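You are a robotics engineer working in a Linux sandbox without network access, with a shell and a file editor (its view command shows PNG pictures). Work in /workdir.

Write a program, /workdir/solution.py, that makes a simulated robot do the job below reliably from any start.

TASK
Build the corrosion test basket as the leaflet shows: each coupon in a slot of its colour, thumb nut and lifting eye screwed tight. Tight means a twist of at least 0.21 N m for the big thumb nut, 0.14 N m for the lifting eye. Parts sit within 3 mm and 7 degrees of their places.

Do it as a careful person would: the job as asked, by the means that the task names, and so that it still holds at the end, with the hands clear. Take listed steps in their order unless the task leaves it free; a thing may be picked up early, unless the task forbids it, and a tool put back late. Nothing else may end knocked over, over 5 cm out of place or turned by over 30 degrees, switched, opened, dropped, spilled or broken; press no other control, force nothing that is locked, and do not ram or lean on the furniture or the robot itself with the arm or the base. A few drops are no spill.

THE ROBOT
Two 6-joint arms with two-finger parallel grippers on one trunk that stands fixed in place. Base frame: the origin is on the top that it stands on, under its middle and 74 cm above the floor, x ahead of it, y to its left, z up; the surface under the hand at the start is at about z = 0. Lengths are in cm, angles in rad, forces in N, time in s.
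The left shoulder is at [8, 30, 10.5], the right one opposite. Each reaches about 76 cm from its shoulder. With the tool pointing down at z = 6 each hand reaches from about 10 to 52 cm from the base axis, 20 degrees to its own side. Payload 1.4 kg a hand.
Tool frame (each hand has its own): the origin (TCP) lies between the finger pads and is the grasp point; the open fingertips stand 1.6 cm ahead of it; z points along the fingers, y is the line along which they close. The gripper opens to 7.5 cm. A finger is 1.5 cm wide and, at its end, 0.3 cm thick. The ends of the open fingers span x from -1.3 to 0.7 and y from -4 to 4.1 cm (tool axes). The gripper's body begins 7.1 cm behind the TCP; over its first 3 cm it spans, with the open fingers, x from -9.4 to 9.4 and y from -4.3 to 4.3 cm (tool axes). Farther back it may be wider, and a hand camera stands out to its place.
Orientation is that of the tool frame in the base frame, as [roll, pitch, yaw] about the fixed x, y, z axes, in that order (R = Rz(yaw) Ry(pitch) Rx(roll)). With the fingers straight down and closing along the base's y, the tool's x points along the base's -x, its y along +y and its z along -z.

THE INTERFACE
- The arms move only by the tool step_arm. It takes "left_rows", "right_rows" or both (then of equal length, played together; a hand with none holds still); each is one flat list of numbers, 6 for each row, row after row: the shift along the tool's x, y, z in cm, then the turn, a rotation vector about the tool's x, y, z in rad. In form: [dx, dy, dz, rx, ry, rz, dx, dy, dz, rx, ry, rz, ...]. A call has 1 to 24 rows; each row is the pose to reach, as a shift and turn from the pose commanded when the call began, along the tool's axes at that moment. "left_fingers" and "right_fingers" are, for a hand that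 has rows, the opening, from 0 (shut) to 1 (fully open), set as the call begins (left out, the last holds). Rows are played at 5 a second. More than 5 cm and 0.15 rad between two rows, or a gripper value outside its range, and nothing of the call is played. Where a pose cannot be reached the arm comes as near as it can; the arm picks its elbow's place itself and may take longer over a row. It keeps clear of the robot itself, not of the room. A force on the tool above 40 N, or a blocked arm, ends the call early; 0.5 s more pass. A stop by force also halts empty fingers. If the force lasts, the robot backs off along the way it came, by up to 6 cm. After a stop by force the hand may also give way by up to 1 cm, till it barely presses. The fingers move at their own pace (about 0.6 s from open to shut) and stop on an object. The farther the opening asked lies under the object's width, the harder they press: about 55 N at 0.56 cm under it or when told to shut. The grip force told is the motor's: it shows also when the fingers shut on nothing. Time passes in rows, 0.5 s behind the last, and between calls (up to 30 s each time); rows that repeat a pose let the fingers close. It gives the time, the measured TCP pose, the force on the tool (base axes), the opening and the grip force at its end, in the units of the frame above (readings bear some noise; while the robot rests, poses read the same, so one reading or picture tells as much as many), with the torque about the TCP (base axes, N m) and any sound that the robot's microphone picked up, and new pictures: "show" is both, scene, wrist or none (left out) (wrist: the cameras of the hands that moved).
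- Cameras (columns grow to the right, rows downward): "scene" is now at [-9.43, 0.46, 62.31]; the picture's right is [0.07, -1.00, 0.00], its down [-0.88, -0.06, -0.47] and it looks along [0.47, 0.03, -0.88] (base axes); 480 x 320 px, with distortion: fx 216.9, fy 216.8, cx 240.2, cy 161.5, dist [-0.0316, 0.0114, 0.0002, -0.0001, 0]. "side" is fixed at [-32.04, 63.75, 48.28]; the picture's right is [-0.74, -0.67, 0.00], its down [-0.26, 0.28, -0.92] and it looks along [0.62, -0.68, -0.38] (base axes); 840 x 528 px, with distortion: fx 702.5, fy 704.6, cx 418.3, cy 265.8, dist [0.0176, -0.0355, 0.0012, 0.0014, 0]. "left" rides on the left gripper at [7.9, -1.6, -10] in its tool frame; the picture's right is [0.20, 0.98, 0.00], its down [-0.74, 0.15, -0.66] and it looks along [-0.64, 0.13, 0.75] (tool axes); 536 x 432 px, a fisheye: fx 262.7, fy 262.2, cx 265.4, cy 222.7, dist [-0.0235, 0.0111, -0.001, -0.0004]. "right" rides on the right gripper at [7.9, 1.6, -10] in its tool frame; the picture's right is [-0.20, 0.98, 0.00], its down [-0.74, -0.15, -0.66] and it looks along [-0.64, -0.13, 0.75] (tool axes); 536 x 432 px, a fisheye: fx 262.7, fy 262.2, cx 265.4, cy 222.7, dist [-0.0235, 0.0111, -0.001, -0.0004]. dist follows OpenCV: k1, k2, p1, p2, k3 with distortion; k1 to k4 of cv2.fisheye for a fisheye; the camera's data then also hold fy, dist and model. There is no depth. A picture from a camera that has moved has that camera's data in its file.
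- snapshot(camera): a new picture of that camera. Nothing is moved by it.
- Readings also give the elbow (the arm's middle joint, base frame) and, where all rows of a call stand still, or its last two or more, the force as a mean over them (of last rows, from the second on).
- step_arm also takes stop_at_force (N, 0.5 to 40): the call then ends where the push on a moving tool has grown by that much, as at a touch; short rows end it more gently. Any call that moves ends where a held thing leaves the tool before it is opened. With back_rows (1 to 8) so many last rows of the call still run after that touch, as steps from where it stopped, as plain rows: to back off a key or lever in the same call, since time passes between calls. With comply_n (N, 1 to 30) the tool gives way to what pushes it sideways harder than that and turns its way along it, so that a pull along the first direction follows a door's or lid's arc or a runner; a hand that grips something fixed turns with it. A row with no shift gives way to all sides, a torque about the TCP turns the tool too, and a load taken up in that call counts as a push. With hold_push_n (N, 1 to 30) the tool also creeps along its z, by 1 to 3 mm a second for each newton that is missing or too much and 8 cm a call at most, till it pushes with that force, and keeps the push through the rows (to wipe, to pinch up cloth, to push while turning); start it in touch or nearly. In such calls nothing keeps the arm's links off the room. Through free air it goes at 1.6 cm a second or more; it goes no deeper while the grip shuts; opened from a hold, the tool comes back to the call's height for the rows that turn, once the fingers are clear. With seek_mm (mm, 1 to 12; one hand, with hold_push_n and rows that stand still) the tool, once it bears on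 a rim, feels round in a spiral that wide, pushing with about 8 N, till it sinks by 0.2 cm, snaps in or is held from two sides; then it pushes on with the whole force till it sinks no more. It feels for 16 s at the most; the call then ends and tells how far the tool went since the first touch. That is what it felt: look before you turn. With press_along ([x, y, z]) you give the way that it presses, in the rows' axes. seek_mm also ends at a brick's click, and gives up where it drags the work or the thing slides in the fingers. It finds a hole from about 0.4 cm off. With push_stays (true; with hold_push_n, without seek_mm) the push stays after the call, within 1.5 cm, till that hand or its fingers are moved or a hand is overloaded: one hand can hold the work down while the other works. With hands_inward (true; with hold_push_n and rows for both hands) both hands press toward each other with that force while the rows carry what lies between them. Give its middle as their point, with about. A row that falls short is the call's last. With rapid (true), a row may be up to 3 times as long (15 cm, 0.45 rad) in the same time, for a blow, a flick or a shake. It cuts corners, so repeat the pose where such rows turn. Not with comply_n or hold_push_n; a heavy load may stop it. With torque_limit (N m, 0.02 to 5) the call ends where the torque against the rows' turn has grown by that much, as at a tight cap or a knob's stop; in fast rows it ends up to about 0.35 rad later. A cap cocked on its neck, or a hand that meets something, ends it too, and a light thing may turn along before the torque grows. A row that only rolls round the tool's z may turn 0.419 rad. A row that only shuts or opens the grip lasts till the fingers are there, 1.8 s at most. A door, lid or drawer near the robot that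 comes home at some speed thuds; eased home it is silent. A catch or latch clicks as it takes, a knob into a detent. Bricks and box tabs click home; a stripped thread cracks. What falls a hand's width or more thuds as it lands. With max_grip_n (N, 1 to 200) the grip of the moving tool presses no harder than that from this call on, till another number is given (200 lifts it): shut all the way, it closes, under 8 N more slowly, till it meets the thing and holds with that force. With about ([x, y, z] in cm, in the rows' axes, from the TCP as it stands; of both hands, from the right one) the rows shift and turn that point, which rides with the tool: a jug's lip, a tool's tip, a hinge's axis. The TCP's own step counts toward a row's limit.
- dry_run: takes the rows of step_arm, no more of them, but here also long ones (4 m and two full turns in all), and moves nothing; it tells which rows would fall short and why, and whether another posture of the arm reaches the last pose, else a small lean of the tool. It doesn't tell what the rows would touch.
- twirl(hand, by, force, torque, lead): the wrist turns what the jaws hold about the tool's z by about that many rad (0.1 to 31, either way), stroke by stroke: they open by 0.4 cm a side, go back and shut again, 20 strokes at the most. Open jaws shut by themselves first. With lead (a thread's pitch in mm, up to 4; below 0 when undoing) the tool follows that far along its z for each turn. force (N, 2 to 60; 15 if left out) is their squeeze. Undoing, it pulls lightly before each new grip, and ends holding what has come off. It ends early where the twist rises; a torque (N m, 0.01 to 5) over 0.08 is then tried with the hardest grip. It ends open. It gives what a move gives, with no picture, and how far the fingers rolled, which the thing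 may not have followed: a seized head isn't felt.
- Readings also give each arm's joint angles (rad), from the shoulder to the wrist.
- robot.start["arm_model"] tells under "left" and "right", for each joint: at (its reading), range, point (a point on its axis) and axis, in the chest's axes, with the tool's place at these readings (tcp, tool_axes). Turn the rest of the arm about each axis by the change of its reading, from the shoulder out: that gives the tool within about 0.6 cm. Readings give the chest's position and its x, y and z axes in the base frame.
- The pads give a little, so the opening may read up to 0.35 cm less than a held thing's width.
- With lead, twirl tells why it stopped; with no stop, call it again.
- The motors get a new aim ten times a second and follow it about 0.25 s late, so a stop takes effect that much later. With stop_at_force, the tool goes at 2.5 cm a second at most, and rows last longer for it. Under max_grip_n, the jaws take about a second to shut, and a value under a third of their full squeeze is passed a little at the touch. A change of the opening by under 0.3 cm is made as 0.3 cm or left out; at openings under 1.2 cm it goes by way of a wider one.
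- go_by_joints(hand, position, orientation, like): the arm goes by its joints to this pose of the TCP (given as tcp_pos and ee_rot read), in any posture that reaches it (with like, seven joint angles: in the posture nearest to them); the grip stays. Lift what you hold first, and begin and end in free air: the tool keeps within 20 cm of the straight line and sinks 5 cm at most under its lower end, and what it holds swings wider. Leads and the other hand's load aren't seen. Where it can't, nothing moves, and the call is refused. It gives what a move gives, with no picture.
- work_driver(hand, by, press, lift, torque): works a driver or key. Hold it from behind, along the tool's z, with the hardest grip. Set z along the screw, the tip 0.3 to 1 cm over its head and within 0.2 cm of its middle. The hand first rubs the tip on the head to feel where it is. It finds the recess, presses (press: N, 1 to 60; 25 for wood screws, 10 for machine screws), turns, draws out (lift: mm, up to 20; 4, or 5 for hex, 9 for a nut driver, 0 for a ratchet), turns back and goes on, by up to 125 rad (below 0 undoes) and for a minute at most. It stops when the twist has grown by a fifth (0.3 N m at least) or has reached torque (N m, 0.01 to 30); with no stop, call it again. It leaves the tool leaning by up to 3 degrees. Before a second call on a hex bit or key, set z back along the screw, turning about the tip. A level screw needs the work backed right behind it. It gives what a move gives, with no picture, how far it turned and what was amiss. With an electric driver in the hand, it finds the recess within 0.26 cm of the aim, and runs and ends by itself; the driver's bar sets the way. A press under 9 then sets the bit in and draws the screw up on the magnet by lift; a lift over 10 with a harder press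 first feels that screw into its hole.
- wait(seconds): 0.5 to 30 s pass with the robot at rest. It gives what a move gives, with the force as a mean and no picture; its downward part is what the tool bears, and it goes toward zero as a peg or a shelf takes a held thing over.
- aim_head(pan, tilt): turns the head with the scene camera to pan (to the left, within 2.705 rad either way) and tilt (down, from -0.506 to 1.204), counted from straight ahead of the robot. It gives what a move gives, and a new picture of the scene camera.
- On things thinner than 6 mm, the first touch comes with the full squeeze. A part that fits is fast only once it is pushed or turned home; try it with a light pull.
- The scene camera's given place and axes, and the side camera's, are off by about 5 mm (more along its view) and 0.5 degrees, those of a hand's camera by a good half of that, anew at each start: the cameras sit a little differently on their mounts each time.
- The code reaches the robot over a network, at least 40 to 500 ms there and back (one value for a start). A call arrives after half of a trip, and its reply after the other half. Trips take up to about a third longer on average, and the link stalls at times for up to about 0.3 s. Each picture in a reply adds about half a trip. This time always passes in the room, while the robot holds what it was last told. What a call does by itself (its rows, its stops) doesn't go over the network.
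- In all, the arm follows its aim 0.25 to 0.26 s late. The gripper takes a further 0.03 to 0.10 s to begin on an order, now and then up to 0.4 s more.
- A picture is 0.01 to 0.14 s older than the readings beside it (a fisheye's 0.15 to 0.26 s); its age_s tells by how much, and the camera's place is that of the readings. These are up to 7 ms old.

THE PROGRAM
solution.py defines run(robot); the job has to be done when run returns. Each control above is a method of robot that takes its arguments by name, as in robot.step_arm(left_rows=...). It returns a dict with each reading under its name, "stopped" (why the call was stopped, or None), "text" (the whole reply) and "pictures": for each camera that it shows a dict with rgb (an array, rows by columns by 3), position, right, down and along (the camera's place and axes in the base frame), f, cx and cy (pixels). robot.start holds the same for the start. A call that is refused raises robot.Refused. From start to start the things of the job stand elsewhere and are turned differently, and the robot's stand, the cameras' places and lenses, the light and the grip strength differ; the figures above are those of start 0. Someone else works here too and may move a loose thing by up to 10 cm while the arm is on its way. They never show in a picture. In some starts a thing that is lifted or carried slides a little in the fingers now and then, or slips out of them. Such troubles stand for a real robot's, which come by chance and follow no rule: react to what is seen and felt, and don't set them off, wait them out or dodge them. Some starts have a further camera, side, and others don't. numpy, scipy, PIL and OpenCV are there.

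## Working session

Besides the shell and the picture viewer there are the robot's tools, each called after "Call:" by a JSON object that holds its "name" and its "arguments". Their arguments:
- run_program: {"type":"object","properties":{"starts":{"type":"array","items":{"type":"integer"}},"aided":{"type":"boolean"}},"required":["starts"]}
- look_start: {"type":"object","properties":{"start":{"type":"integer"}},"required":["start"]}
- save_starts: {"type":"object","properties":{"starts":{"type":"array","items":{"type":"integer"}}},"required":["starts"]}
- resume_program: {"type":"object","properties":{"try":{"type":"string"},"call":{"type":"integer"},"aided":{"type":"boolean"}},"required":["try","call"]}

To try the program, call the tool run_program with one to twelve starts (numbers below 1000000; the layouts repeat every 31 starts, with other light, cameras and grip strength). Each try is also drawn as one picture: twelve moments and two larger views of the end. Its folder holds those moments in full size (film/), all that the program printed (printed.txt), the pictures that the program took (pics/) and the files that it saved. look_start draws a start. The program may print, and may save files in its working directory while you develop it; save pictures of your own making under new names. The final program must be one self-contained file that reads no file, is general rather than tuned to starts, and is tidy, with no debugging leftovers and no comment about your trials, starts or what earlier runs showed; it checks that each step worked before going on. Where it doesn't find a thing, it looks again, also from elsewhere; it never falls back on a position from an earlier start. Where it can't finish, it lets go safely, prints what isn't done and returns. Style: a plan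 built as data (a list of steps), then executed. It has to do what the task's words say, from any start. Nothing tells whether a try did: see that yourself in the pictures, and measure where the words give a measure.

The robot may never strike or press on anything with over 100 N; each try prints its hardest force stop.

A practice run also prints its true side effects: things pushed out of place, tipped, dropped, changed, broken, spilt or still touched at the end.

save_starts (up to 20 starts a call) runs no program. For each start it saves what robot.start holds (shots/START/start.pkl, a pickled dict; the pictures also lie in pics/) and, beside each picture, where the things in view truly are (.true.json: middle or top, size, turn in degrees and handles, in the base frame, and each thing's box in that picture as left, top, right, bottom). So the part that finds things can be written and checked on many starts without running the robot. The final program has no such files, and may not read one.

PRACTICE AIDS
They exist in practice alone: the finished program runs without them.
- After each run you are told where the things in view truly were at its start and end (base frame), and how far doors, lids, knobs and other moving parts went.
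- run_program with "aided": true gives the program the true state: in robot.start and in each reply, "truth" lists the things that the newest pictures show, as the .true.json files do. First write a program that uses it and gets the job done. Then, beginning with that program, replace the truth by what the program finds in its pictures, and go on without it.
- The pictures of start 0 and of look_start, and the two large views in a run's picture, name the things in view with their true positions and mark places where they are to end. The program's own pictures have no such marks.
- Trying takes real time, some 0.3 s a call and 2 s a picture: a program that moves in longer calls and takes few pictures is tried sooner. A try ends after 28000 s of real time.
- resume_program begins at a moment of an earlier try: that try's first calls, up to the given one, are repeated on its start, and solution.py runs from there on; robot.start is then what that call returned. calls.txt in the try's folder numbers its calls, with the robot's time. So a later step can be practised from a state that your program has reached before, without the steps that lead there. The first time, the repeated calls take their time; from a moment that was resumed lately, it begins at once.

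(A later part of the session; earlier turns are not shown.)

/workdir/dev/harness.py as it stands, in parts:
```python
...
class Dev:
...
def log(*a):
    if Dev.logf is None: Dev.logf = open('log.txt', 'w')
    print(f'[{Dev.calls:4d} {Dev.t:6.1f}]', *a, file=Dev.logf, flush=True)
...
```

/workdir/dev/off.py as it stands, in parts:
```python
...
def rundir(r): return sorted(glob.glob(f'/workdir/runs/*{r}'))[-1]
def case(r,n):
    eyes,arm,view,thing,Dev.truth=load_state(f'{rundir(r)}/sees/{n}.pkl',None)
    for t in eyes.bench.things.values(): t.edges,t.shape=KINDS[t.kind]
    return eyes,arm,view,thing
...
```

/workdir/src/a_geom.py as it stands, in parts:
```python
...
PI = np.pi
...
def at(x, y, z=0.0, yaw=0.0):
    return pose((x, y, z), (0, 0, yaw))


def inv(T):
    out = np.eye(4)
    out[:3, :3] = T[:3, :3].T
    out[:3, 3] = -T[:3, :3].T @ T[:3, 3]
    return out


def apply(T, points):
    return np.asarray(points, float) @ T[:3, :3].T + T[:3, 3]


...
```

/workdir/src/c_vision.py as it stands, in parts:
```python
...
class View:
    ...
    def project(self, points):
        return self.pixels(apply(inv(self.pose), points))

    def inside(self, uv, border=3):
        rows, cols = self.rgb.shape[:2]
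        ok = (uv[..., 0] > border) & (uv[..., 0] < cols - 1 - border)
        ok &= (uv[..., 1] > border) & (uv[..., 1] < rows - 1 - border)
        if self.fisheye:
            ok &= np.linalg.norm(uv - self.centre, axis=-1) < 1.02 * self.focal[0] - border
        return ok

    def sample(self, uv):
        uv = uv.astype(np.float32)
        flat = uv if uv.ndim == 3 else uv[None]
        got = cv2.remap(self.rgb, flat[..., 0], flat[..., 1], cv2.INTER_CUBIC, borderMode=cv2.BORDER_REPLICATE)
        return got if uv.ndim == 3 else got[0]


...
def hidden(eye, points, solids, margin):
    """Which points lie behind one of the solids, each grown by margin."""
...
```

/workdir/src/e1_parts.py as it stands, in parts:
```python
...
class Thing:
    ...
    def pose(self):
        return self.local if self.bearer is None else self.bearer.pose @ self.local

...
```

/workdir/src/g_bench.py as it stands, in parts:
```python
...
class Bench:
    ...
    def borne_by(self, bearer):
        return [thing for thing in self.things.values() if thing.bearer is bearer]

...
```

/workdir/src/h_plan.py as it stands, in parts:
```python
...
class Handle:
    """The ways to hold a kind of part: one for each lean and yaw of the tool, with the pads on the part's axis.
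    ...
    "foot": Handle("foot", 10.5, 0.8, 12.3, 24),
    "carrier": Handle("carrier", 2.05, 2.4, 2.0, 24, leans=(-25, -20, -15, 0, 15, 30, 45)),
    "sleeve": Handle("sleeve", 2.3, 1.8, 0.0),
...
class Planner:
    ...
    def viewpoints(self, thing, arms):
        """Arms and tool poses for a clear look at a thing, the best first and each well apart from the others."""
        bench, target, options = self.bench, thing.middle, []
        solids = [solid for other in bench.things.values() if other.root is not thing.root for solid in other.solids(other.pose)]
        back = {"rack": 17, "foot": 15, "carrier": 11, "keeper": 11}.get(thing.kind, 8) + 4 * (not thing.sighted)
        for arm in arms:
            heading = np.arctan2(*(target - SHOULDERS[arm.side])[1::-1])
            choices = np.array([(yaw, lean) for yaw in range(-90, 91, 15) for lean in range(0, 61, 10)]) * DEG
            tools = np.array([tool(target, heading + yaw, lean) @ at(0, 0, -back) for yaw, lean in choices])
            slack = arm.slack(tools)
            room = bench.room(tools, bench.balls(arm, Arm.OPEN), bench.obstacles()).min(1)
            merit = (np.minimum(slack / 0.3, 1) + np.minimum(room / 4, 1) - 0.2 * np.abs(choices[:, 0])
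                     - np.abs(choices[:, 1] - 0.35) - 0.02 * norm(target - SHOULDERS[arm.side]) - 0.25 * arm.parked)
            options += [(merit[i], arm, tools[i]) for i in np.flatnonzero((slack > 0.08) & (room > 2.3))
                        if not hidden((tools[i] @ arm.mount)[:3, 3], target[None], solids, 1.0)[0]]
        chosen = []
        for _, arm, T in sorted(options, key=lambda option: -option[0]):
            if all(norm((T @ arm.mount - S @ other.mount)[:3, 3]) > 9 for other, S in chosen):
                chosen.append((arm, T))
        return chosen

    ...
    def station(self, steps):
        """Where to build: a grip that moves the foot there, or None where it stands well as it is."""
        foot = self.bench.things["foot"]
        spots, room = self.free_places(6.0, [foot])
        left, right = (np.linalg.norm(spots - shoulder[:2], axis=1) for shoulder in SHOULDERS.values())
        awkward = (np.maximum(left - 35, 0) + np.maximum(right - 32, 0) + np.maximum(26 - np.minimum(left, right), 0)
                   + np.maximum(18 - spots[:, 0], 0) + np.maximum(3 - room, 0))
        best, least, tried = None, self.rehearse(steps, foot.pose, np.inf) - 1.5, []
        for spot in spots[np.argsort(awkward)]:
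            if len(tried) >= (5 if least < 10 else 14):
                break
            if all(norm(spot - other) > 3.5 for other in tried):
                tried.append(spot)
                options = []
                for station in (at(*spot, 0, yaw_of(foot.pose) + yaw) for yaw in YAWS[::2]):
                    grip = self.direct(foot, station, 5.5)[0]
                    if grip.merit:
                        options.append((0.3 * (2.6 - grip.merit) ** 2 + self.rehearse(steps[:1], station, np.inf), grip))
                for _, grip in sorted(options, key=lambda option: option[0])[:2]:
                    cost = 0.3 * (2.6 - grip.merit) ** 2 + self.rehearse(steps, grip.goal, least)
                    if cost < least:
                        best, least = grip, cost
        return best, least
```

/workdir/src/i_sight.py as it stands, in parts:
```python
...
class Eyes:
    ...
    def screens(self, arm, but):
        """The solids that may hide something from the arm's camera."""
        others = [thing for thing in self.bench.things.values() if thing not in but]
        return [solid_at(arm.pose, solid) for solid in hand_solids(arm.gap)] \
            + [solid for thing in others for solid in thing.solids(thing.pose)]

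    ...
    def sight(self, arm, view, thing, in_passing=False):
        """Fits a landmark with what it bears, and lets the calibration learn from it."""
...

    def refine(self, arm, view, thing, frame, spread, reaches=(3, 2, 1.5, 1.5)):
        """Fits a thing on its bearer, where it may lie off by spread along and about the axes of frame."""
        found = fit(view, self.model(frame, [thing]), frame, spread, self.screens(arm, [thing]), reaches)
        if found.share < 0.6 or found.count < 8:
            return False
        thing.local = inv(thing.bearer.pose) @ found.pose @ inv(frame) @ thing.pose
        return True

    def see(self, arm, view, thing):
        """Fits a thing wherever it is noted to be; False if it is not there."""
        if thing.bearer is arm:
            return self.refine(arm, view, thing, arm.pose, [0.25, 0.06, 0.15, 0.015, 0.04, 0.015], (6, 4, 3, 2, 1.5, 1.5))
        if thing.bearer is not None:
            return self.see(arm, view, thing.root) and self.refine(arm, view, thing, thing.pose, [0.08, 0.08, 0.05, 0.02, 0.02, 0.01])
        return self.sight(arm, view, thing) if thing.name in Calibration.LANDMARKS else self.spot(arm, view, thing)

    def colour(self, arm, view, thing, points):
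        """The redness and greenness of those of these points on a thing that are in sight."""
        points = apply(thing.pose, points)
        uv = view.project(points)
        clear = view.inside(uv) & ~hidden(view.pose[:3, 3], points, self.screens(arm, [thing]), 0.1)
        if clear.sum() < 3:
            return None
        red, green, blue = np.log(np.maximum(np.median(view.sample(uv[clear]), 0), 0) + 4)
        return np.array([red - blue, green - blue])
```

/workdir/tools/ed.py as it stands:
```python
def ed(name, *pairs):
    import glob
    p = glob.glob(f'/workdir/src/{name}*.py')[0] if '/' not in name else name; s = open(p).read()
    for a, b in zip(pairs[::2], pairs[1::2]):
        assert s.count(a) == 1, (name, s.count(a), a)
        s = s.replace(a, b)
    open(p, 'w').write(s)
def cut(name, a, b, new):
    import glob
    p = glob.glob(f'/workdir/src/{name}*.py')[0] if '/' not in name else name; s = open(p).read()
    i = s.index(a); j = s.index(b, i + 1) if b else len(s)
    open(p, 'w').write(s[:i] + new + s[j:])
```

```bash
cd /workdir && cat src/j_skills.py src/k_job.py; for f in dev/harness.py dev/trace.py dev/r1.py dev/off.py dev/p1.py dev/lib.py tools/ed.py tools/L.sh tools/S.sh tools/fits.py tools/mont.py; do echo "#### $f"; cat $f; done
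```

```text
# ---------------------------------------------------------------- handling the parts

PECKS = [np.zeros(3)] * 2 + [polar(radius, i * 2 * PI / count + radius) for radius, count in ((0.17, 6), (0.33, 8))
                             for i in range(count)]
WIGGLES = np.array([0, 2, -2, 4, -4, 6, -6, 9, -9]) * DEG


class Builder:
    """Carries out the steps of the plan."""

    def __init__(self, robot):
        self.robot, self.bench = robot, Bench(robot)
        self.eyes, self.planner = Eyes(self.bench), Planner(self.bench)
        self.things, self.arms = self.bench.things, list(self.bench.arms.values())
        self.plan = []

    # ------------------------------------------------------------ finding things

    def begin(self):
        """Calibrates the hand cameras, finds everything and has a close look at it."""
        for arm in self.arms:
            if not self.eyes.find_mount(arm, View(self.robot.start["pictures"][arm.side])):
                self.eyes.find_mount(arm, arm.look())
            arm.follow(np.linspace(arm.joints, PARKED * [0, 1, 1, 1, 1, 1], 6)[1:])
            self.bench.park(arm)
        self.survey(list(LOOKS))
        small = sorted((self.things[name] for name in ("sleeve", "nut", "eye")), key=lambda thing: -thing.middle[1])
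        left = [thing for thing in small if thing.middle[1] > 0]
        for thing in [self.things[name] for name in ("keeper", "carrier", "foot")] + left + [self.things["rack"]] + small[len(left):]:
            self.locate(thing)

    def survey(self, names, avoid=()):
        """Finds these things roughly, by their colours in the head camera's picture."""
        for arm in self.arms:
            self.bench.park(arm)
        missing = list(names)
        for pan, tilt in HEAD_AIMS:
            self.robot.aim_head(pan=pan, tilt=tilt)
            survey = self.eyes.scene()
            others = [thing for thing in self.things.values() if thing.root.name not in missing]
            survey.explain([row for thing in others for row in thing.blocks()])
            for name in list(missing):
                places = [T for T, likeness in survey.candidates(name)
                          if likeness > 0.25 and all(norm(T[:2, 3] - place) > 2 for place in avoid)]
                if places:
                    thing = self.bench.add(name, places[0], EYE_LYING if name == "eye" else None)
                    survey.explain([row for member in self.bench.family(thing) for row in member.blocks()])
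                    missing.remove(name)
            if not missing:
                if len(names) == len(LOOKS):
                    self.bench.clutter = survey.clutter()
                return
        raise Trouble("cannot find the " + ", ".join(missing))

    def look_at(self, thing, arms, tries=2):
        """Looks at a thing from above, and from elsewhere if it is not seen. Returns the arm and its view, or None."""
        for arm, T in self.planner.viewpoints(thing, arms)[:tries]:
            self.bench.go(arm, T, None if self.bench.borne_by(arm) else Arm.OPEN)
            view = self.eyes.look(arm, thing)
            if self.eyes.see(arm, view, thing):
                return arm, view
            if self.eyes.scene().is_bare(thing.middle):
                break
        return None

    def locate(self, thing):
        """Has a close look at a thing on the bench, and searches for it if it is not where it was."""
        wrong = []
        for attempt in range(3):
            if self.look_at(thing, self.arms):
                return
            wrong += [thing.middle[:2]] * (attempt > 0)
            self.survey([thing.name], wrong)
        raise Trouble(f"cannot make out the {thing.name}")

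    def review(self):
        """Finds again whatever has left its place on the bench."""
        scene = self.eyes.scene()
        gone = [thing for thing in self.bench.borne_by(None) if scene.is_bare(thing.middle)]
        if gone:
            self.survey([thing.name for thing in gone])
        for thing in gone:
            self.locate(thing)

    # ------------------------------------------------------------ taking and leaving

    def pick(self, thing, grip):
        """Takes hold of a thing and lifts it. False if it turns out to stand elsewhere than the grip was meant for."""
        arm, handle, planned = grip.arm, HANDLES[thing.kind], thing.pose
        rise = 3.0 if thing.lying else handle.hover
        self.bench.go(arm, moved(planned @ grip.hold, rise * UP), handle.width + 1.8)
        if not self.eyes.see(arm, self.eyes.look(arm, thing), thing):
            self.locate(thing.root)
            return False
        change = twist(inv(planned) @ thing.pose)
        if norm(change[:3]) > 1.2 or norm(change[3:]) > 0.2:
            return False
        T = thing.pose @ grip.hold
        arm.straight(T, moved(T, rise * UP), pace=0.8)
        arm.settle(T, PAD, 0.1, 2)
        arm.fingers(0, handle.squeeze, 5)
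        if abs(arm.gap - handle.width + 0.15) > 0.3 or arm.gap < 0.06:
            arm.fingers(handle.width + 1.8)
            arm.straight(moved(T, rise * UP))
            raise Trouble(f"the fingers missed the {thing.name}")
        off = twist(inv(arm.pose) @ thing.pose @ grip.hold) * [1, 0, 1, 0, 1, 0]
        thing.local, thing.bearer = pose(off[:3], off[3:]) @ inv(grip.hold), arm
        arm.load = handle.weight
        arm.straight(moved(arm.pose, 3.0 * UP), pace=0.7)
        return True

    def let_go(self, arm, thing, bearer):
        """Opens the fingers where the thing rests and backs away."""
        handle, rest, T = HANDLES[thing.kind], thing.pose, arm.pose
        arm.load = 0.0
        arm.play([arm.command_for(arm.joints)[0]] * 2)
        arm.fingers(handle.width + 0.9, rows=2)
        thing.local, thing.bearer = rest if bearer is None else inv(bearer.pose) @ rest, bearer
        self.bench.withdraw(arm, T, handle.hover)

    def set_down(self, arm, thing, goal):
        """Stands what the hand holds on the bench."""
        self.bench.go(arm, moved(goal, 3.0 * UP) @ inv(thing.local))
        if not self.eyes.see(arm, arm.look(), thing):
            raise Trouble(f"the {thing.name} is not in the hand as it was")
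        T = goal @ inv(thing.local)
        arm.straight(moved(T, -0.25 * UP), moved(T, 3.0 * UP), pace=0.5)
        self.let_go(arm, thing, None)
        self.bench.add(thing.name, goal @ inv(thing.posture))
        self.locate(thing)

    def fetch(self, step):
        """Takes the step's part in a grip that suits its place, after putting it down more handily if need be."""
        thing = self.things[step.part]
        for _ in range(6):
            goal = self.things[step.on].pose @ step.seat
            grip = direct = self.planner.direct(thing, goal, step.depth + 0.8)[0]
            if direct.merit < 1.2 and thing.bearer is None:
                grip = max(direct, self.planner.detour(thing, goal, step.depth + 0.8), key=lambda grip: grip.merit)
            if not grip.merit:
                raise Trouble(f"no grip suits the {thing.name}")
            if self.pick(thing, grip):
                if grip is direct:
                    return grip.arm, inv(goal) @ grip.goal
                self.set_down(grip.arm, thing, grip.goal)
        raise Trouble(f"cannot get hold of the {thing.name}")

    # ------------------------------------------------------------ putting together

    def take_aim(self, arm, step, seat):
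        """Sees the held part and its place in one picture."""
        thing, base = self.things[step.part], self.things[step.on]
        for T in self.planner.aiming_poses(arm, thing, base.pose @ seat @ at(0, 0, step.depth))[:3]:
            self.bench.go(arm, T)
            view = arm.look()
            if not self.eyes.see(arm, view, thing):
                raise Trouble(f"the {thing.name} is not in the hand as it was")
            if self.eyes.see(arm, view, base):
                return
        raise Trouble(f"the {base.name} is not where it was")

    def push_to(self, arm, thing, seat, height, pace):
        """Lowers the held part along the upright of its seat; returns by how much it stays above that height."""
        now = apply(inv(seat), thing.pose[:3, 3])[2]
        arm.straight(seat @ at(0, 0, height) @ inv(thing.local), seat @ at(0, 0, now) @ inv(thing.local), pace)
        return apply(inv(seat), thing.pose[:3, 3])[2] - height

    def enter(self, arm, thing, seat, height):
        """Holds the part just above the height at which it meets its guide, and tries whether it goes in."""
        T = seat @ at(0, 0, height + 0.35) @ inv(thing.local)
        arm.straight(T, pace=1.0)
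        arm.settle(T, thing.local[:3, 3], 0.05)
        return self.push_to(arm, thing, seat, height - min(1.0, height + 0.2), 0.25) < 0.5

    def insert(self, arm, step, seat):
        thing, base = self.things[step.part], self.things[step.on]
        for attempt, peck in enumerate(PECKS):
            if attempt < 2:
                self.take_aim(arm, step, seat)
                self.bench.approach(arm, base.pose @ seat @ at(0, 0, step.depth + 1.0) @ inv(thing.local))
            goal = moved(base.pose @ seat, peck)
            if self.enter(arm, thing, goal, step.depth):
                break
            self.push_to(arm, thing, goal, step.depth + 0.8, 0.6)
        else:
            raise Trouble(f"the {thing.name} does not go into its place")
        for height in np.arange(step.depth - 3.5, step.catch + 0.9, -2.5):
            if self.push_to(arm, thing, goal, height, 0.8) > 1.0:
                raise Trouble(f"the {thing.name} sticks on the rod")
        if step.catch:
            goal = next((goal @ at(0, 0, 0, yaw) for yaw in WIGGLES
                         if self.enter(arm, thing, goal @ at(0, 0, 0, yaw), step.catch)), goal)
        if self.push_to(arm, thing, goal, -0.45, 0.5) > 0.75:
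            raise Trouble(f"the {thing.name} does not go home")

    def fit(self, step):
        thing, base = self.things[step.part], self.things[step.on]
        self.review()
        arm, turn = self.fetch(step)
        self.insert(arm, step, step.seat @ turn)
        self.let_go(arm, thing, base)
        thing.local = step.seat @ turn
        if not self.eyes.see(arm, arm.look(), thing):
            raise Trouble(f"the {thing.name} is not seen in its place")

    def stand(self, step):
        """Stands the foot where both hands can work on it."""
        foot = self.things[step.part]
        for _ in range(3):
            self.review()
            grip = self.planner.station(self.plan[1:])[0]
            if grip is None:
                return
            if self.pick(foot, grip):
                return self.set_down(grip.arm, foot, grip.goal)
        raise Trouble("cannot get hold of the foot")


# ---------------------------------------------------------------- the plan

class Step:
    """One line of the leaflet. seat is the part's place on the part that it goes on.

    It meets its guide at depth above the seat, and a pin or the rods' tips at catch above it."""

    def __init__(self, action, part, on=None, seat=None, depth=0.0, catch=0.0, torque=None):
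        self.action, self.part, self.on, self.seat = action, part, on, seat
        self.depth, self.catch, self.torque = depth, catch, torque


def make_plan(coupon_for_slot):
    return [
        Step("stand", "foot"),
        Step("fit", "carrier", "foot", at(0, 0, 1.5), depth=13.3, catch=1.5),
        Step("fit", "sleeve", "foot", at(0, 0, 5.1), depth=9.7),
        *[Step("fit", coupon, "carrier", at(*polar(SLOT_RADIUS, i * PI / 3, 0.4), i * PI / 3), depth=1.4)
          for i, coupon in enumerate(coupon_for_slot)],
        *[Step("fit", f"guard rod {i + 1}", "carrier", at(*polar(HOLE_RADIUS, angle, 0.4)), depth=1.4)
          for i, angle in enumerate(HOLE_ANGLES)],
        Step("fit", "keeper", "foot", at(0, 0, 9.1), depth=5.7, catch=0.9),
        Step("fit", "washer", "foot", at(0, 0, 11.5), depth=3.3),
        Step("fit", "nut", "foot", at(0, 0, 12.85), depth=1.95),
        Step("screw", "nut", "foot", at(0, 0, 12.0), depth=0.85, torque=0.21),
        Step("fit", "eye", "foot", at(0, 0, 14.1), depth=0.7),
        Step("screw", "eye", "foot", at(0, 0, 13.3), depth=0.8, torque=0.14),
    ]
#### dev/harness.py


# ======== development harness (not part of the final program) ========
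import os, pickle, time, traceback, sys
from PIL import Image
np.set_printoptions(precision=2, suppress=True, linewidth=170)
class Dev:
    calls = 0; t = 0; truth = {}; n = 0; logf = None; reply = None
def log(*a):
    if Dev.logf is None: Dev.logf = open('log.txt', 'w')
    print(f'[{Dev.calls:4d} {Dev.t:6.1f}]', *a, file=Dev.logf, flush=True)
def tw(T): return twist(T) * [1, 1, 1, 57.3, 57.3, 57.3]
class Wrapped:
    def __init__(s, robot): s.r = robot; s.start = robot.start; s.Refused = robot.Refused; s.note(robot.start)
    def note(s, r):
        Dev.t = r.get('time_s', Dev.t); Dev.reply = r
        for t in r.get('truth') or []: Dev.truth.setdefault(t['name'], []); 
        if r.get('truth'):
            for n in {t['name'] for t in r['truth']}: Dev.truth[n] = [t for t in r['truth'] if t['name'] == n]
    def __getattr__(s, name):
        def call(**kw):
            r = getattr(s.r, name)(**kw); Dev.calls += 1; s.note(r)
            extra = [l for l in r['text'].split('\n') if not any(l.startswith(p) for p in ('time_s', 'left_', 'right_', 'chest', 'head', 'left joints', 'right joints', 'pictures', 'truth'))]
            if r.get('stopped') or (extra and name != 'snapshot'): log('  !', name, r.get('stopped'), '|', ' / '.join(extra)[:500])
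            return r
        return call
_fit = fit
def fit(view, model, guess, spread, screens=(), *a, **k):
    f = _fit(view, model, guess, spread, screens, *a, **k)
    who = sys._getframe(1); label = who.f_code.co_name + '_' + str(who.f_locals.get('name') or getattr(who.f_locals.get('thing'), 'name', '')).replace(' ', '')
    Dev.n += 1
    log(f'  fit{Dev.n} {label} share {f.share:.2f} n {f.count} moved', tw(inv(guess) @ f.pose))
    try:
        e = placed(inv(view.pose) @ f.pose, visible_edges(view, model, f.pose, screens))
        uv, _, off, h = find_edges(view, e, 1.5)
        lo = np.maximum(uv.min(0) - 20, 0).astype(int); hi = np.minimum(uv.max(0) + 20, view.rgb.shape[1::-1]).astype(int)
        sc = min(8, 520 / max(hi - lo))
        im = cv2.resize(view.rgb[lo[1]:hi[1], lo[0]:hi[0]].astype(np.uint8), None, fx=sc, fy=sc, interpolation=cv2.INTER_CUBIC)
        for p, ok in zip(uv, (h > 5) & (abs(off) < .6)):
            q = (p - lo + .5) * sc - .5
            cv2.circle(im, (int(q[0] * 16), int(q[1] * 16)), 18, (0, 255, 0) if ok else (255, 0, 255), -1, cv2.LINE_AA, 4)
        cv2.putText(im, f'{Dev.n} {label}', (3, 14), 0, .5, (255, 255, 0), 1)
        os.makedirs('fits', exist_ok=True); Image.fromarray(im).save(f'fits/{Dev.n:03d}.jpg', quality=88)
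    except Exception as ex: log('  no overlay', ex)
    return f
class _P(pickle.Pickler):
    def persistent_id(s, o): return 'robot' if isinstance(o, Wrapped) else None
def dump(obj, path):
    class P(pickle.Pickler):
        def reducer_override(s, o):
            if isinstance(o, type) or type(o).__name__ == 'function':
                if globals().get(o.__name__) is o and o.__module__ == __name__: return (getattr, (_NS, o.__name__))
            return NotImplemented
        def persistent_id(s, o): return 'robot' if isinstance(o, Wrapped) else 'ns' if o is _NS else None
    with open(path, 'wb') as f: P(f).dump((obj, Dev.calls))
def save_state(obj, tag=''):
    os.makedirs('states', exist_ok=True); dump(obj, f'states/{Dev.calls}.pkl'); log('STATE', Dev.calls, tag)
class _NSC:
    def __getattr__(s, n): return globals()[n]
_NS = _NSC()
def load_state(path, robot):
    class U(pickle.Unpickler):
        def persistent_load(s, pid): return robot if pid == 'robot' else _NS
    obj, Dev.calls = U(open(path, 'rb')).load()
    return obj
TRUE_NAMES = {'foot': 'basket foot', 'carrier': 'slotted carrier', 'keeper': 'keeper disc', 'sleeve': 'spacer sleeve', 'nut': 'big thumb nut', 'eye': 'lifting eye', 'washer': 'thick washer'}
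def true_pose(name):
    if name == 'rack':
        w = Dev.truth['thick washer'][0]; yaw = (w['yaw'] + 90) * DEG
        return at(*w['centre'][:2], 0, yaw) @ at(10.5, 3.2)
    t = Dev.truth[TRUE_NAMES[name]][0]
    return at(*t['centre'][:2], t['foot_top_z'][0], t['yaw'] * DEG)
def truth_line(*names):
    return '; '.join(f"{n} {t['centre']} yaw {t['yaw']} tilt {t['tilt']}" for n in names for t in Dev.truth.get(TRUE_NAMES.get(n, n), []))
#### dev/trace.py

# ---- tracing
def _desc(x):
    if isinstance(x, Thing): return x.name
    if isinstance(x, Arm): return x.side
    if isinstance(x, Step): return f'<{x.action} {x.part}>'
    if isinstance(x, Grip): return f'grip({x.merit:.1f} {x.arm.side if x.arm else None})'
    if isinstance(x, np.ndarray): return str(x[:3, 3]) if x.shape == (4, 4) else str(x) if x.size < 8 else '..'
    if isinstance(x, (list, tuple)): return '[' + ','.join(_desc(y) for y in x[:4]) + ']'
    if isinstance(x, float): return f'{x:.2f}'
    if isinstance(x, (View, Survey)): return ''
    return str(x)
Dev.depth = 0
def _trace(cls, name, after=None, enter=True):
    f = getattr(cls, name)
    def g(self, *a, **k):
        if enter: log('.' * Dev.depth + name, *[_desc(x) for x in a])
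        Dev.depth += 1
        try: r = f(self, *a, **k)
        finally: Dev.depth -= 1
        if after: log('.' * Dev.depth + '=' + name, _desc(r), after(self, *a))
        return r
    setattr(cls, name, g)
def nearest_truth(thing):
    names = [TRUE_NAMES[thing.kind]] if thing.kind in TRUE_NAMES else ['guard rod'] if thing.kind == 'guard' else [c + ' coupon' for c in ('copper', 'brass', 'steel')] if thing.kind == 'coupon' else []
    l = [t for n in names for t in Dev.truth.get(n, [])]
    return min(l, key=lambda t: norm(np.array(t['centre']) - thing.middle)) if l else None
def where(thing):
    T = thing.pose; s = f'{thing.name} est {T[:3, 3]} yaw {yaw_of(T) / DEG:.1f} tilt {tilt_of(T) / DEG:.1f}'
    if isinstance(thing.bearer, Arm): s += f' inhand {thing.local[:3, 3]}'
    elif thing.bearer: s += f' local {tw(thing.local)}'
    t = nearest_truth(thing)
    if t: s += f" TRUE {t['centre']} z0 {t['foot_top_z'][0]} yaw {t['yaw']} tilt {t['tilt']}"
    return s
def armline(arm):
    T = arm.pose
    return f'tcp {T[:3, 3]} lean {180 - tilt_of(T) / DEG:.0f} gap {arm.gap} F {arm.force} lag {np.round((arm.aim - arm.read) * 1000).astype(int)}'
for _n in ('survey', 'look_at', 'locate', 'review', 'fetch', 'take_aim', 'insert', 'set_down', 'fit', 'stand'): _trace(Builder, _n)
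_trace(Builder, 'pick', lambda s, t, g: armline(g.arm))
_trace(Builder, 'let_go', lambda s, arm, t, b: armline(arm))
_trace(Builder, 'push_to', lambda s, arm, t, seat, h, p: f'to {h:.2f} rel {tw(inv(seat) @ t.pose)} F {arm.force}', False)
_trace(Eyes, 'see', lambda s, arm, v, t: arm.side + ' ' + where(t), False)
_trace(Arm, 'settle', lambda s, T, p=AXIS, *a: f'miss {s.miss(T, p)} rot {tw(inv(T) @ s.pose)[3:]} droop {np.round(s.droop * 1000).astype(int)}', False)
_trace(Arm, 'fingers', lambda s, *a: armline(s), False)
_trace(Bench, 'route', lambda s, arm, goal, *a: f'{arm.side} to {goal[:3, 3]} lean {180 - tilt_of(goal) / DEG:.0f}', False)
_trace(Planner, 'station', lambda s, *a: '', False)
View.__getstate__ = lambda s: {**s.__dict__, 'rgb': cv2.imencode('.png', s.rgb.astype(np.uint8))[1]}
View.__setstate__ = lambda s, d: s.__dict__.update({**d, 'rgb': cv2.imdecode(d['rgb'], 1).astype(np.float32)})
_see = Eyes.see
def _see_saved(self, arm, view, thing):
    if sys._getframe(1).f_code.co_name != 'see' and not os.environ.get('OFFLINE'):
        os.makedirs('sees', exist_ok=True); c, self.bench.clutter = self.bench.clutter, None
        dump((self, arm, view, thing, Dev.truth), f'sees/{Dev.n + 1}.pkl'); self.bench.clutter = c
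    return _see(self, arm, view, thing)
Eyes.see = _see_saved
#### dev/r1.py
def run(robot):
    robot = Wrapped(robot); b = Builder(robot)
    try:
        b.begin()
        b.plan = make_plan([f'coupon {i + 1}' for i in range(6)])
        for step in b.plan[:4]:
            save_state(b, step.part)
            getattr(b, step.action)(step)
        save_state(b, 'end')
    except Exception as e: log(traceback.format_exc()); print('FAIL', repr(e))
    print('t', Dev.t, 'calls', Dev.calls)
#### dev/off.py
# offline replay of saved sightings: exec this, then see_case(run, n)
import sys,glob,os
os.environ['OFFLINE']='1'
exec(''.join(open(f).read() for f in sorted(glob.glob('/workdir/src/*.py'))+['/workdir/dev/harness.py','/workdir/dev/trace.py']))
os.makedirs('/workdir/runs/000_off',exist_ok=True); os.chdir('/workdir/runs/000_off'); Dev.logf=sys.stdout
def rundir(r): return sorted(glob.glob(f'/workdir/runs/*{r}'))[-1]
def case(r,n):
    eyes,arm,view,thing,Dev.truth=load_state(f'{rundir(r)}/sees/{n}.pkl',None)
    for t in eyes.bench.things.values(): t.edges,t.shape=KINDS[t.kind]
    return eyes,arm,view,thing
def state(r,n):
    b=load_state(f'{rundir(r)}/states/{n}.pkl',None)
    for t in b.things.values(): t.edges,t.shape=KINDS[t.kind]
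    return b
if __name__=='__main__' and len(sys.argv)>2 and sys.argv[0].endswith('off.py'):
    for n in sys.argv[2:]:
        eyes,arm,view,thing=case(sys.argv[1],n); eyes.see(arm,view,thing)
#### dev/p1.py
exec(open('/workdir/dev/lib.py').read())
class R: pass
def world(s):
    r=R(); r.start=pickle.load(open(f'/workdir/shots/{s}/start.pkl','rb')); b=Bench(r); T=truth(s)
    for k in LOOKS:
        P=tpose(T,k)
        b.add(k,P,EYE_LYING if k=='eye' else None)
    S=Survey(View(r.start['pictures']['scene'])); S.explain(b.obstacles()[len(FIXTURES):],2.5)
    taken=S.mask(0.,'white')&(MAP[...,0]>42)&(np.abs(MAP[...,1])<24)
    taken=cv2.morphologyEx(taken.astype(np.uint8),cv2.MORPH_OPEN,disc(1.3)); b.clutter=CELL*cv2.distanceTransform(1-taken,cv2.DIST_L2,5)
    return b
def desc(g,T):
    if not g.merit: return '-'
    G=T@g.hold; q=inverse(g.arm.side,G); lean=np.arcsin(-G[2,0])/DEG
    return f'{g.arm.side[0]}{g.merit:.1f}({lean:.0f})'
if __name__=='__main__':
  for s in map(int,sys.argv[1:]):
    b=world(s); P=Planner(b); steps=make_plan([f'coupon {i+1}' for i in range(6)])[1:]; t0=time.time(); foot=b.things['foot']
    g,c=P.station(steps); out=f'{s} t{time.time()-t0:.0f} cost {c:.1f} {foot.pose[:2,3]} '
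    if g: foot.local=g.goal; out+=f'-> {g.goal[:2,3]} {desc(g,g.goal)} '
    for st in steps:
        t=b.things[st.part]; goal=b.things[st.on].pose@st.seat
        if st.action=='screw': g=P.stroke(t,goal,st.depth+.2); out+=' scr:'+desc(g,goal); continue
        g,_=P.direct(t,goal,st.depth+.8); out+=' '+t.kind[:2]+':'
        if g.merit<1.2 and t.bearer is None:
            d=P.detour(t,goal,st.depth+.8)
            if d.merit>g.merit: out+='via'+desc(d,t.pose); t.local=d.goal; g,_=P.direct(t,goal,st.depth+.8)
        out+=desc(g,g.goal); t.local,t.bearer=st.seat,b.things[st.on]
    print(out,flush=True)
#### dev/lib.py
import sys,glob,pickle,os,time
sys.path.insert(0,'/workdir/tools')
exec(''.join(open(f).read() for f in sorted(glob.glob('/workdir/src/*.py'))))
from tab import truth
from PIL import Image
np.set_printoptions(precision=2,suppress=True,linewidth=170)
NAMES={'foot': 'basket foot', 'carrier': 'slotted carrier', 'keeper': 'keeper disc', 'sleeve': 'spacer sleeve', 'nut': 'big thumb nut', 'eye': 'lifting eye','rack':'thick washer'}
def tpose(T,k):
    l=[t for t in T if t['name']==NAMES[k]]
    if not l: return None
    t=l[0]
    if k=='rack': return at(*t['centre'][:2],0,(t['yaw']+90)*DEG)@at(10.5,3.2)
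    return at(*t['centre'][:2],0,t['yaw']*DEG)
#### tools/ed.py
def ed(name, *pairs):
    import glob
    p = glob.glob(f'/workdir/src/{name}*.py')[0] if '/' not in name else name; s = open(p).read()
    for a, b in zip(pairs[::2], pairs[1::2]):
        assert s.count(a) == 1, (name, s.count(a), a)
        s = s.replace(a, b)
    open(p, 'w').write(s)
def cut(name, a, b, new):
    import glob
    p = glob.glob(f'/workdir/src/{name}*.py')[0] if '/' not in name else name; s = open(p).read()
    i = s.index(a); j = s.index(b, i + 1) if b else len(s)
    open(p, 'w').write(s[:i] + new + s[j:])
#### tools/L.sh
#!/bin/bash
# L.sh run [from-line] [count]: compact log
f=$(ls -d /workdir/runs/*$1 | tail -1)/log.txt
sed -E 's/ +/ /g; s/\[ /[/g; s/ \]/]/g; s/=route \[\[.*\]\] (left|right) to/go \1/' $f | tail -n +${2:-1} | head -${3:-1000} | cut -c1-${W:-230}
#### tools/S.sh
#!/bin/bash
# S.sh run state-pattern [count]: log from the line that matches
W=${W:-200} /workdir/tools/L.sh $1 | awk -v p="$2" 'index($0,p){f=1} f' | grep -v "^\[[0-9. ]*\] \.*\(go \|look_at\|locate\|review\|fetch\)" | head -${3:-60}
#### tools/fits.py
import sys,glob
from PIL import Image
run=sorted(glob.glob(f'/workdir/runs/*{sys.argv[1]}*'))[-1]; ids=[]
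for a in sys.argv[2:]:
    ids+=list(range(int(a.split('-')[0]),int(a.split('-')[-1])+1))
import os
ims=[Image.open(f'{run}/fits/{i:03d}.jpg') for i in ids if os.path.exists(f'{run}/fits/{i:03d}.jpg')]
S=400 if len(ims)>6 else 520; cols=4 if len(ims)>6 else 3
for i in ims: i.thumbnail((S,S))
rows=[ims[k:k+cols] for k in range(0,len(ims),cols)]
W=Image.new('RGB',(max(sum(i.width for i in r) for r in rows),sum(max(i.height for i in r) for r in rows))); y=0
for r in rows:
    x=0
    for i in r: W.paste(i,(x,y)); x+=i.width
    y+=max(i.height for i in r)
W.save('/workdir/scratch/a.png')
#### tools/mont.py
import sys
from PIL import Image
# usage: mont.py out cols scale x0,y0,x1,y1|- files...
out,cols,sc,box=sys.argv[1],int(sys.argv[2]),float(sys.argv[3]),sys.argv[4]
ims=[Image.open(f).convert('RGB') for f in sys.argv[5:]]
if box!='-': ims=[i.crop(tuple(map(int,box.split(',')))) for i in ims]
ims=[i.resize((int(i.width*sc),int(i.height*sc)),Image.BICUBIC) for i in ims]
w=max(i.width for i in ims);h=max(i.height for i in ims)
W=Image.new('RGB',(w*cols,h*((len(ims)+cols-1)//cols)))
for k,i in enumerate(ims): W.paste(i,(w*(k%cols),h*(k//cols)))
W.save(out)
```

View /workdir/start0/pics/000_scene.png

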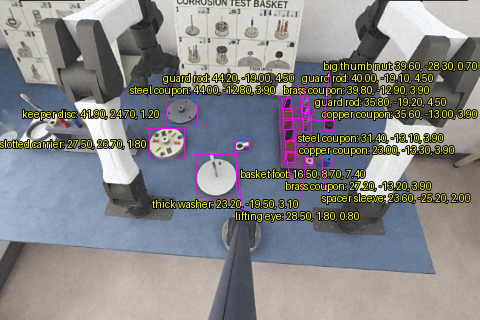

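```bash
cd /workdir && cat dev/e7.py; cat dev/c1.py; ls runs; ls runs/018_start0; nproc; free -g
```

```text
def about(p, a, dz=0): return at(p[0], p[1], dz, a) @ at(-p[0], -p[1])
def sweep(L, G, p, a0, a1, dz, step=0.13, **k):
    n = int(abs(a1 - a0) / step) + 1
    path = [L.solve(about(p, a0 + (a1 - a0) * (i + 1) / n, dz * (i + 1) / n) @ G) for i in range(n)]
    return L.follow(path, **k)
def run(robot):
    robot = Wrapped(robot); b = load_state('/workdir/runs/011_start25/states/35.pkl', robot); L = b.arms['left']
    try:
        T = L.pose
        L.straight(moved(T, [0, 0, -2.0]), pace=0.3); st(L, 'down')
        G = L.pose; p = b.things['nut'].pose[:3, 3]; a = 1.5
        L.fingers(4.2, 25, 3)
        sweep(L, G, p, 0, a, 0); st(L, 'back')
        for k in range(10):
            L.fingers(0, 20, 4); 
            r = sweep(L, G, p, a, -a, -0.06, torque_limit=0.3); st(L, 'fwd'); G = moved(G, [0, 0, -0.06])
            if k % 3 == 0 or r: v = L.look(); log(truth_line('nut', 'foot'))
            if r: break
            L.fingers(4.2, 25, 2)
            sweep(L, G, p, -a, a, 0)
        L.fingers(4.5, 25, 3)
        nut = b.things['nut']; nut.local, nut.bearer = at(0, 0, 12), b.things['foot']
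        L.straight(about(p, 0) @ G); L.straight(moved(G, [0, 0, -3.2]));
        st(L, 'at rod'); L.settle(L.pose); save_state(b, 'at rod')
        r = robot.wait(seconds=2); log([l for l in r['text'].split('\n') if 'left_mean' in l])
        L.fingers(0, 60, 6); st(L, 'rod gripped'); G = L.pose
        L.straight(moved(G, [0, 0, 2.5]), pace=0.5); st(L, 'lifted'); v = L.look(); log(truth_line('nut', 'foot'))
        r = robot.wait(seconds=2); log([l for l in r['text'].split('\n') if 'left_mean' in l])
        L.settle(moved(G, [0, 0, 2.5])); st(L, 'lifted settled')
        r = robot.wait(seconds=2); log([l for l in r['text'].split('\n') if 'left_mean' in l])
        L.straight(about(p, 0.8) @ moved(G, [3, -3, 2.5]), pace=0.8); st(L, 'moved'); v = L.look(); log(truth_line('nut', 'foot'))
    except Exception: log(traceback.format_exc())
exec(open('/workdir/dev/off.py').read())
fit=_fit
for r in sys.argv[1:]:
  for n in sorted(int(os.path.basename(f)[:-4]) for f in glob.glob(rundir(r)+'/sees/*.pkl')):
    eyes,arm,view,thing=case(r,n); th=eyes.bench.things; cam=view.pose[:3,3]
    shown=[]
    for k in ('foot','carrier','keeper','rack','nut','sleeve'):
        t=th[k]
        if isinstance(t.bearer,Arm): continue
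        T=true_pose(k)
        if k=='rack':
            c=np.array([x['centre'][:2] for kk in ('copper','brass','steel') for x in Dev.truth[kk+' coupon']]); dirn=np.linalg.svd(c-c.mean(0))[2][0]; dirn*=np.sign(dirn[0])
            T=at(*c.mean(0),0,np.arctan2(dirn[1],dirn[0]))@at(0,-3.0)
        if k==thing.root.name or (isinstance(thing.bearer,Arm) and k=='foot') or (k=='foot' and thing.kind=='eye'): shift=(T-t.pose)[:3,3]*[1,1,0]
        t.local,t.bearer=T,None
        if norm(t.middle-cam)<45: shown+=eyes.bench.family(t)
    if isinstance(thing.bearer,Arm) and thing.kind=='foot': continue
    view.pose=moved(view.pose,shift); scr=[solid_at(moved(arm.pose,shift),s) for s in hand_solids(arm.gap)]+[s for h in eyes.bench.borne_by(arm) for s in h.solids(moved(h.pose,shift))]
    F=at(*th[thing.root.name if not isinstance(thing.bearer,Arm) else 'foot'].middle[:2]) if not isinstance(thing.bearer,Arm) else at(*th['foot'].middle[:2]); m=Eyes.model(F,shown,shown)
    G=search(view,m,[F@at(0,0,z,y) for z in (-.3,0,.3) for y in (-.03,-.015,0,.015,.03)],1.2,.15,scr)
    f=fit(view,m,G,[1,1,.5,.03,.03,.03],scr,(8,6,5,4,3,2,1.5,1.5))
    C=F@inv(f.pose); tcp=moved(arm.pose,shift)
    print(r[-2:],n,arm.side[0],thing.name[:5],'q',arm.read,'sh %.2f n %d'%(f.share,f.count),'tcp z err %.2f'%(tcp-C@tcp)[2,3],'tilt',tw(inv(C))[3:5],'sd %.2f'%np.sqrt(np.linalg.inv(f.information+1e-3*np.eye(6))[2,2]))
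000_off
002_start1
004_start3
005_start3
006_start3
007_start11
007_start30
008_start7
009_start7
010_start7
011_start25
012_start25
013_start25
014_start40
014_start41
014_start47
014_start55
014_start57
014_start60
015_start0
015_start20
015_start3
015_start7
016_start0
016_start3
017_start18
017_start20
017_start27
017_start7
018_start0
018_start3
018_start7
019_start3
calls.txt
film
film.png
fits
log.txt
pics
printed.txt
sees
solution.py
states
2
               total        used        free      shared  buff/cache   available
Mem:               3           0           3           0           0           3
Swap:              0           0           0
```

```bash
cd /workdir && cat > scratch/e.py <<'EOF'
from ed import *
ed('h_plan', '"carrier": Handle("carrier", 2.05, 2.4, 2.0,', '"carrier": Handle("carrier", 2.05, 2.4, 3.3,',
   '- 0.25 * arm.parked', '- 0.6 * arm.parked', 'np.inf) - 1.5, []', 'np.inf) - 1.0, []')
cut('i_sight', '    def refine(', '    def see(', '''    def refine(self, arm, view, thing, frame, spread, reaches=(3, 2, 1.5, 1.5)):
        """Fits a thing on its bearer, where it may lie off by spread along and about the axes of frame."""
        own = self.model(frame, [thing])
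        model = own if thing.bearer is not arm else lambda eye: np.maximum(own(eye), [-np.inf] * 9 + [1])
        found = fit(view, model, frame, spread, self.screens(arm, [thing]), reaches)
        if found.share < 0.55 or found.count < 8:
            return False
        thing.local = inv(thing.bearer.pose) @ found.pose @ inv(frame) @ thing.pose
        return True

''')
cut('i_sight', '    def colour(', None, '''    def tints(self, arm, view, thing):
        """Redness and greenness of the carrier's six slot marks or of the rack's six coupons; NaN for one out of sight."""
        if thing.kind == "carrier":
            marks = [(x, y, 1.82) for x in np.linspace(2.9, 4.3, 5) for y in (-0.56, 0.56)]
            patches = [(thing, apply(thing.pose @ at(0, 0, 0, i * PI / 3), marks)) for i in range(6)]
        else:
            face = [(x, 0, z) for x in (-0.5, 0, 0.5) for z in np.linspace(3.5, 6.5, 5)]
            patches = [(part, apply(part.pose, face)) for part in self.bench.borne_by(thing) if part.kind == "coupon"]
        tints = np.full((6, 2), np.nan)
        for i, (part, points) in enumerate(patches):
            uv = view.project(points)
            clear = view.inside(uv) & ~hidden(view.pose[:3, 3], points, self.screens(arm, [part]), 0.1)
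            if clear.sum() >= 3:
                red, green, blue = np.log(np.maximum(np.median(view.sample(uv[clear]), 0), 0) + 4)
                tints[i] = red - blue, green - blue
        return tints
''')
EOF
PYTHONPATH=tools python3 scratch/e.py
cat > dev/t1.py <<'EOF'
exec(open('/workdir/dev/off.py').read())
fit=_fit; Dev.logf=open('/dev/null','w')
for r in sorted(glob.glob('/workdir/runs/01[78]*')):
  r=os.path.basename(r)
  for n in sorted(int(os.path.basename(f)[:-4]) for f in glob.glob(rundir(r)+'/sees/*.pkl')):
    try: eyes,arm,view,thing=case(r,n)
    except Exception as e: continue
    if thing.kind in('carrier','rack') and not thing.sighted and eyes.see(arm,view,thing):
        t=eyes.tints(arm,view,thing); print(r,thing.kind,'warm',t[:,0],'g/r',t[:,1]-t[:,0])
EOF
python3 dev/t1.py
```

```text
017_start18 carrier warm [ 0.56  0.68 -0.    0.57  0.59  0.  ] g/r [-0.32 -0.1  -0.01 -0.33 -0.09  0.  ]
017_start18 rack warm [ 0.71  0.8  -0.11  0.83  0.89 -0.06] g/r [-0.59 -0.32 -0.03 -0.66 -0.34 -0.05]
017_start20 rack warm [ 0.66  0.76 -0.08  0.86  0.96 -0.06] g/r [-0.57 -0.34 -0.04 -0.7  -0.38 -0.05]
017_start27 carrier warm [0.81 0.73 0.03 0.76 0.69 0.01] g/r [-0.4  -0.11 -0.03 -0.39 -0.1  -0.02]
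017_start27 rack warm [ 0.52  0.59 -0.14  0.88  1.01 -0.14] g/r [-0.56 -0.2  -0.01 -0.65 -0.23  0.02]
017_start7 carrier warm [0.81 0.83 0.04 0.78 0.73 0.02] g/r [-0.41 -0.11 -0.03 -0.42 -0.11 -0.02]
017_start7 rack warm [ 0.7   0.82 -0.12  0.89  0.96 -0.13] g/r [-0.61 -0.33 -0.03 -0.71 -0.33 -0.01]
018_start0 carrier warm [0.97 0.96 0.11 0.94 0.95 0.13] g/r [-0.52 -0.16 -0.07 -0.48 -0.19 -0.08]
018_start0 rack warm [ 0.78  0.9  -0.02  0.91  1.01 -0.01] g/r [-0.63 -0.39 -0.06 -0.7  -0.39 -0.03]
018_start0 carrier warm [0.78 0.67 0.11 0.67 0.68 0.1 ] g/r [-0.44 -0.14 -0.05 -0.36 -0.14 -0.05]
018_start3 carrier warm [ 0.61  0.67 -0.14  0.62  0.69 -0.16] g/r [-0.33 -0.08  0.05 -0.34 -0.06  0.06]
018_start3 rack warm [0.87 0.97 0.04 0.96 1.04 0.04] g/r [-0.66 -0.41 -0.12 -0.69 -0.37 -0.07]
018_start3 carrier warm [ 0.59  0.64 -0.16  0.6   0.66 -0.17] g/r [-0.33 -0.07  0.05 -0.33 -0.06  0.05]
018_start7 carrier warm [0.82 0.81 0.01 0.8  0.73 0.03] g/r [-0.42 -0.12 -0.02 -0.42 -0.1  -0.03]
018_start7 rack warm [ 0.68  0.8  -0.12  0.87  0.94 -0.09] g/r [-0.6  -0.33 -0.03 -0.7  -0.33 -0.01]
```

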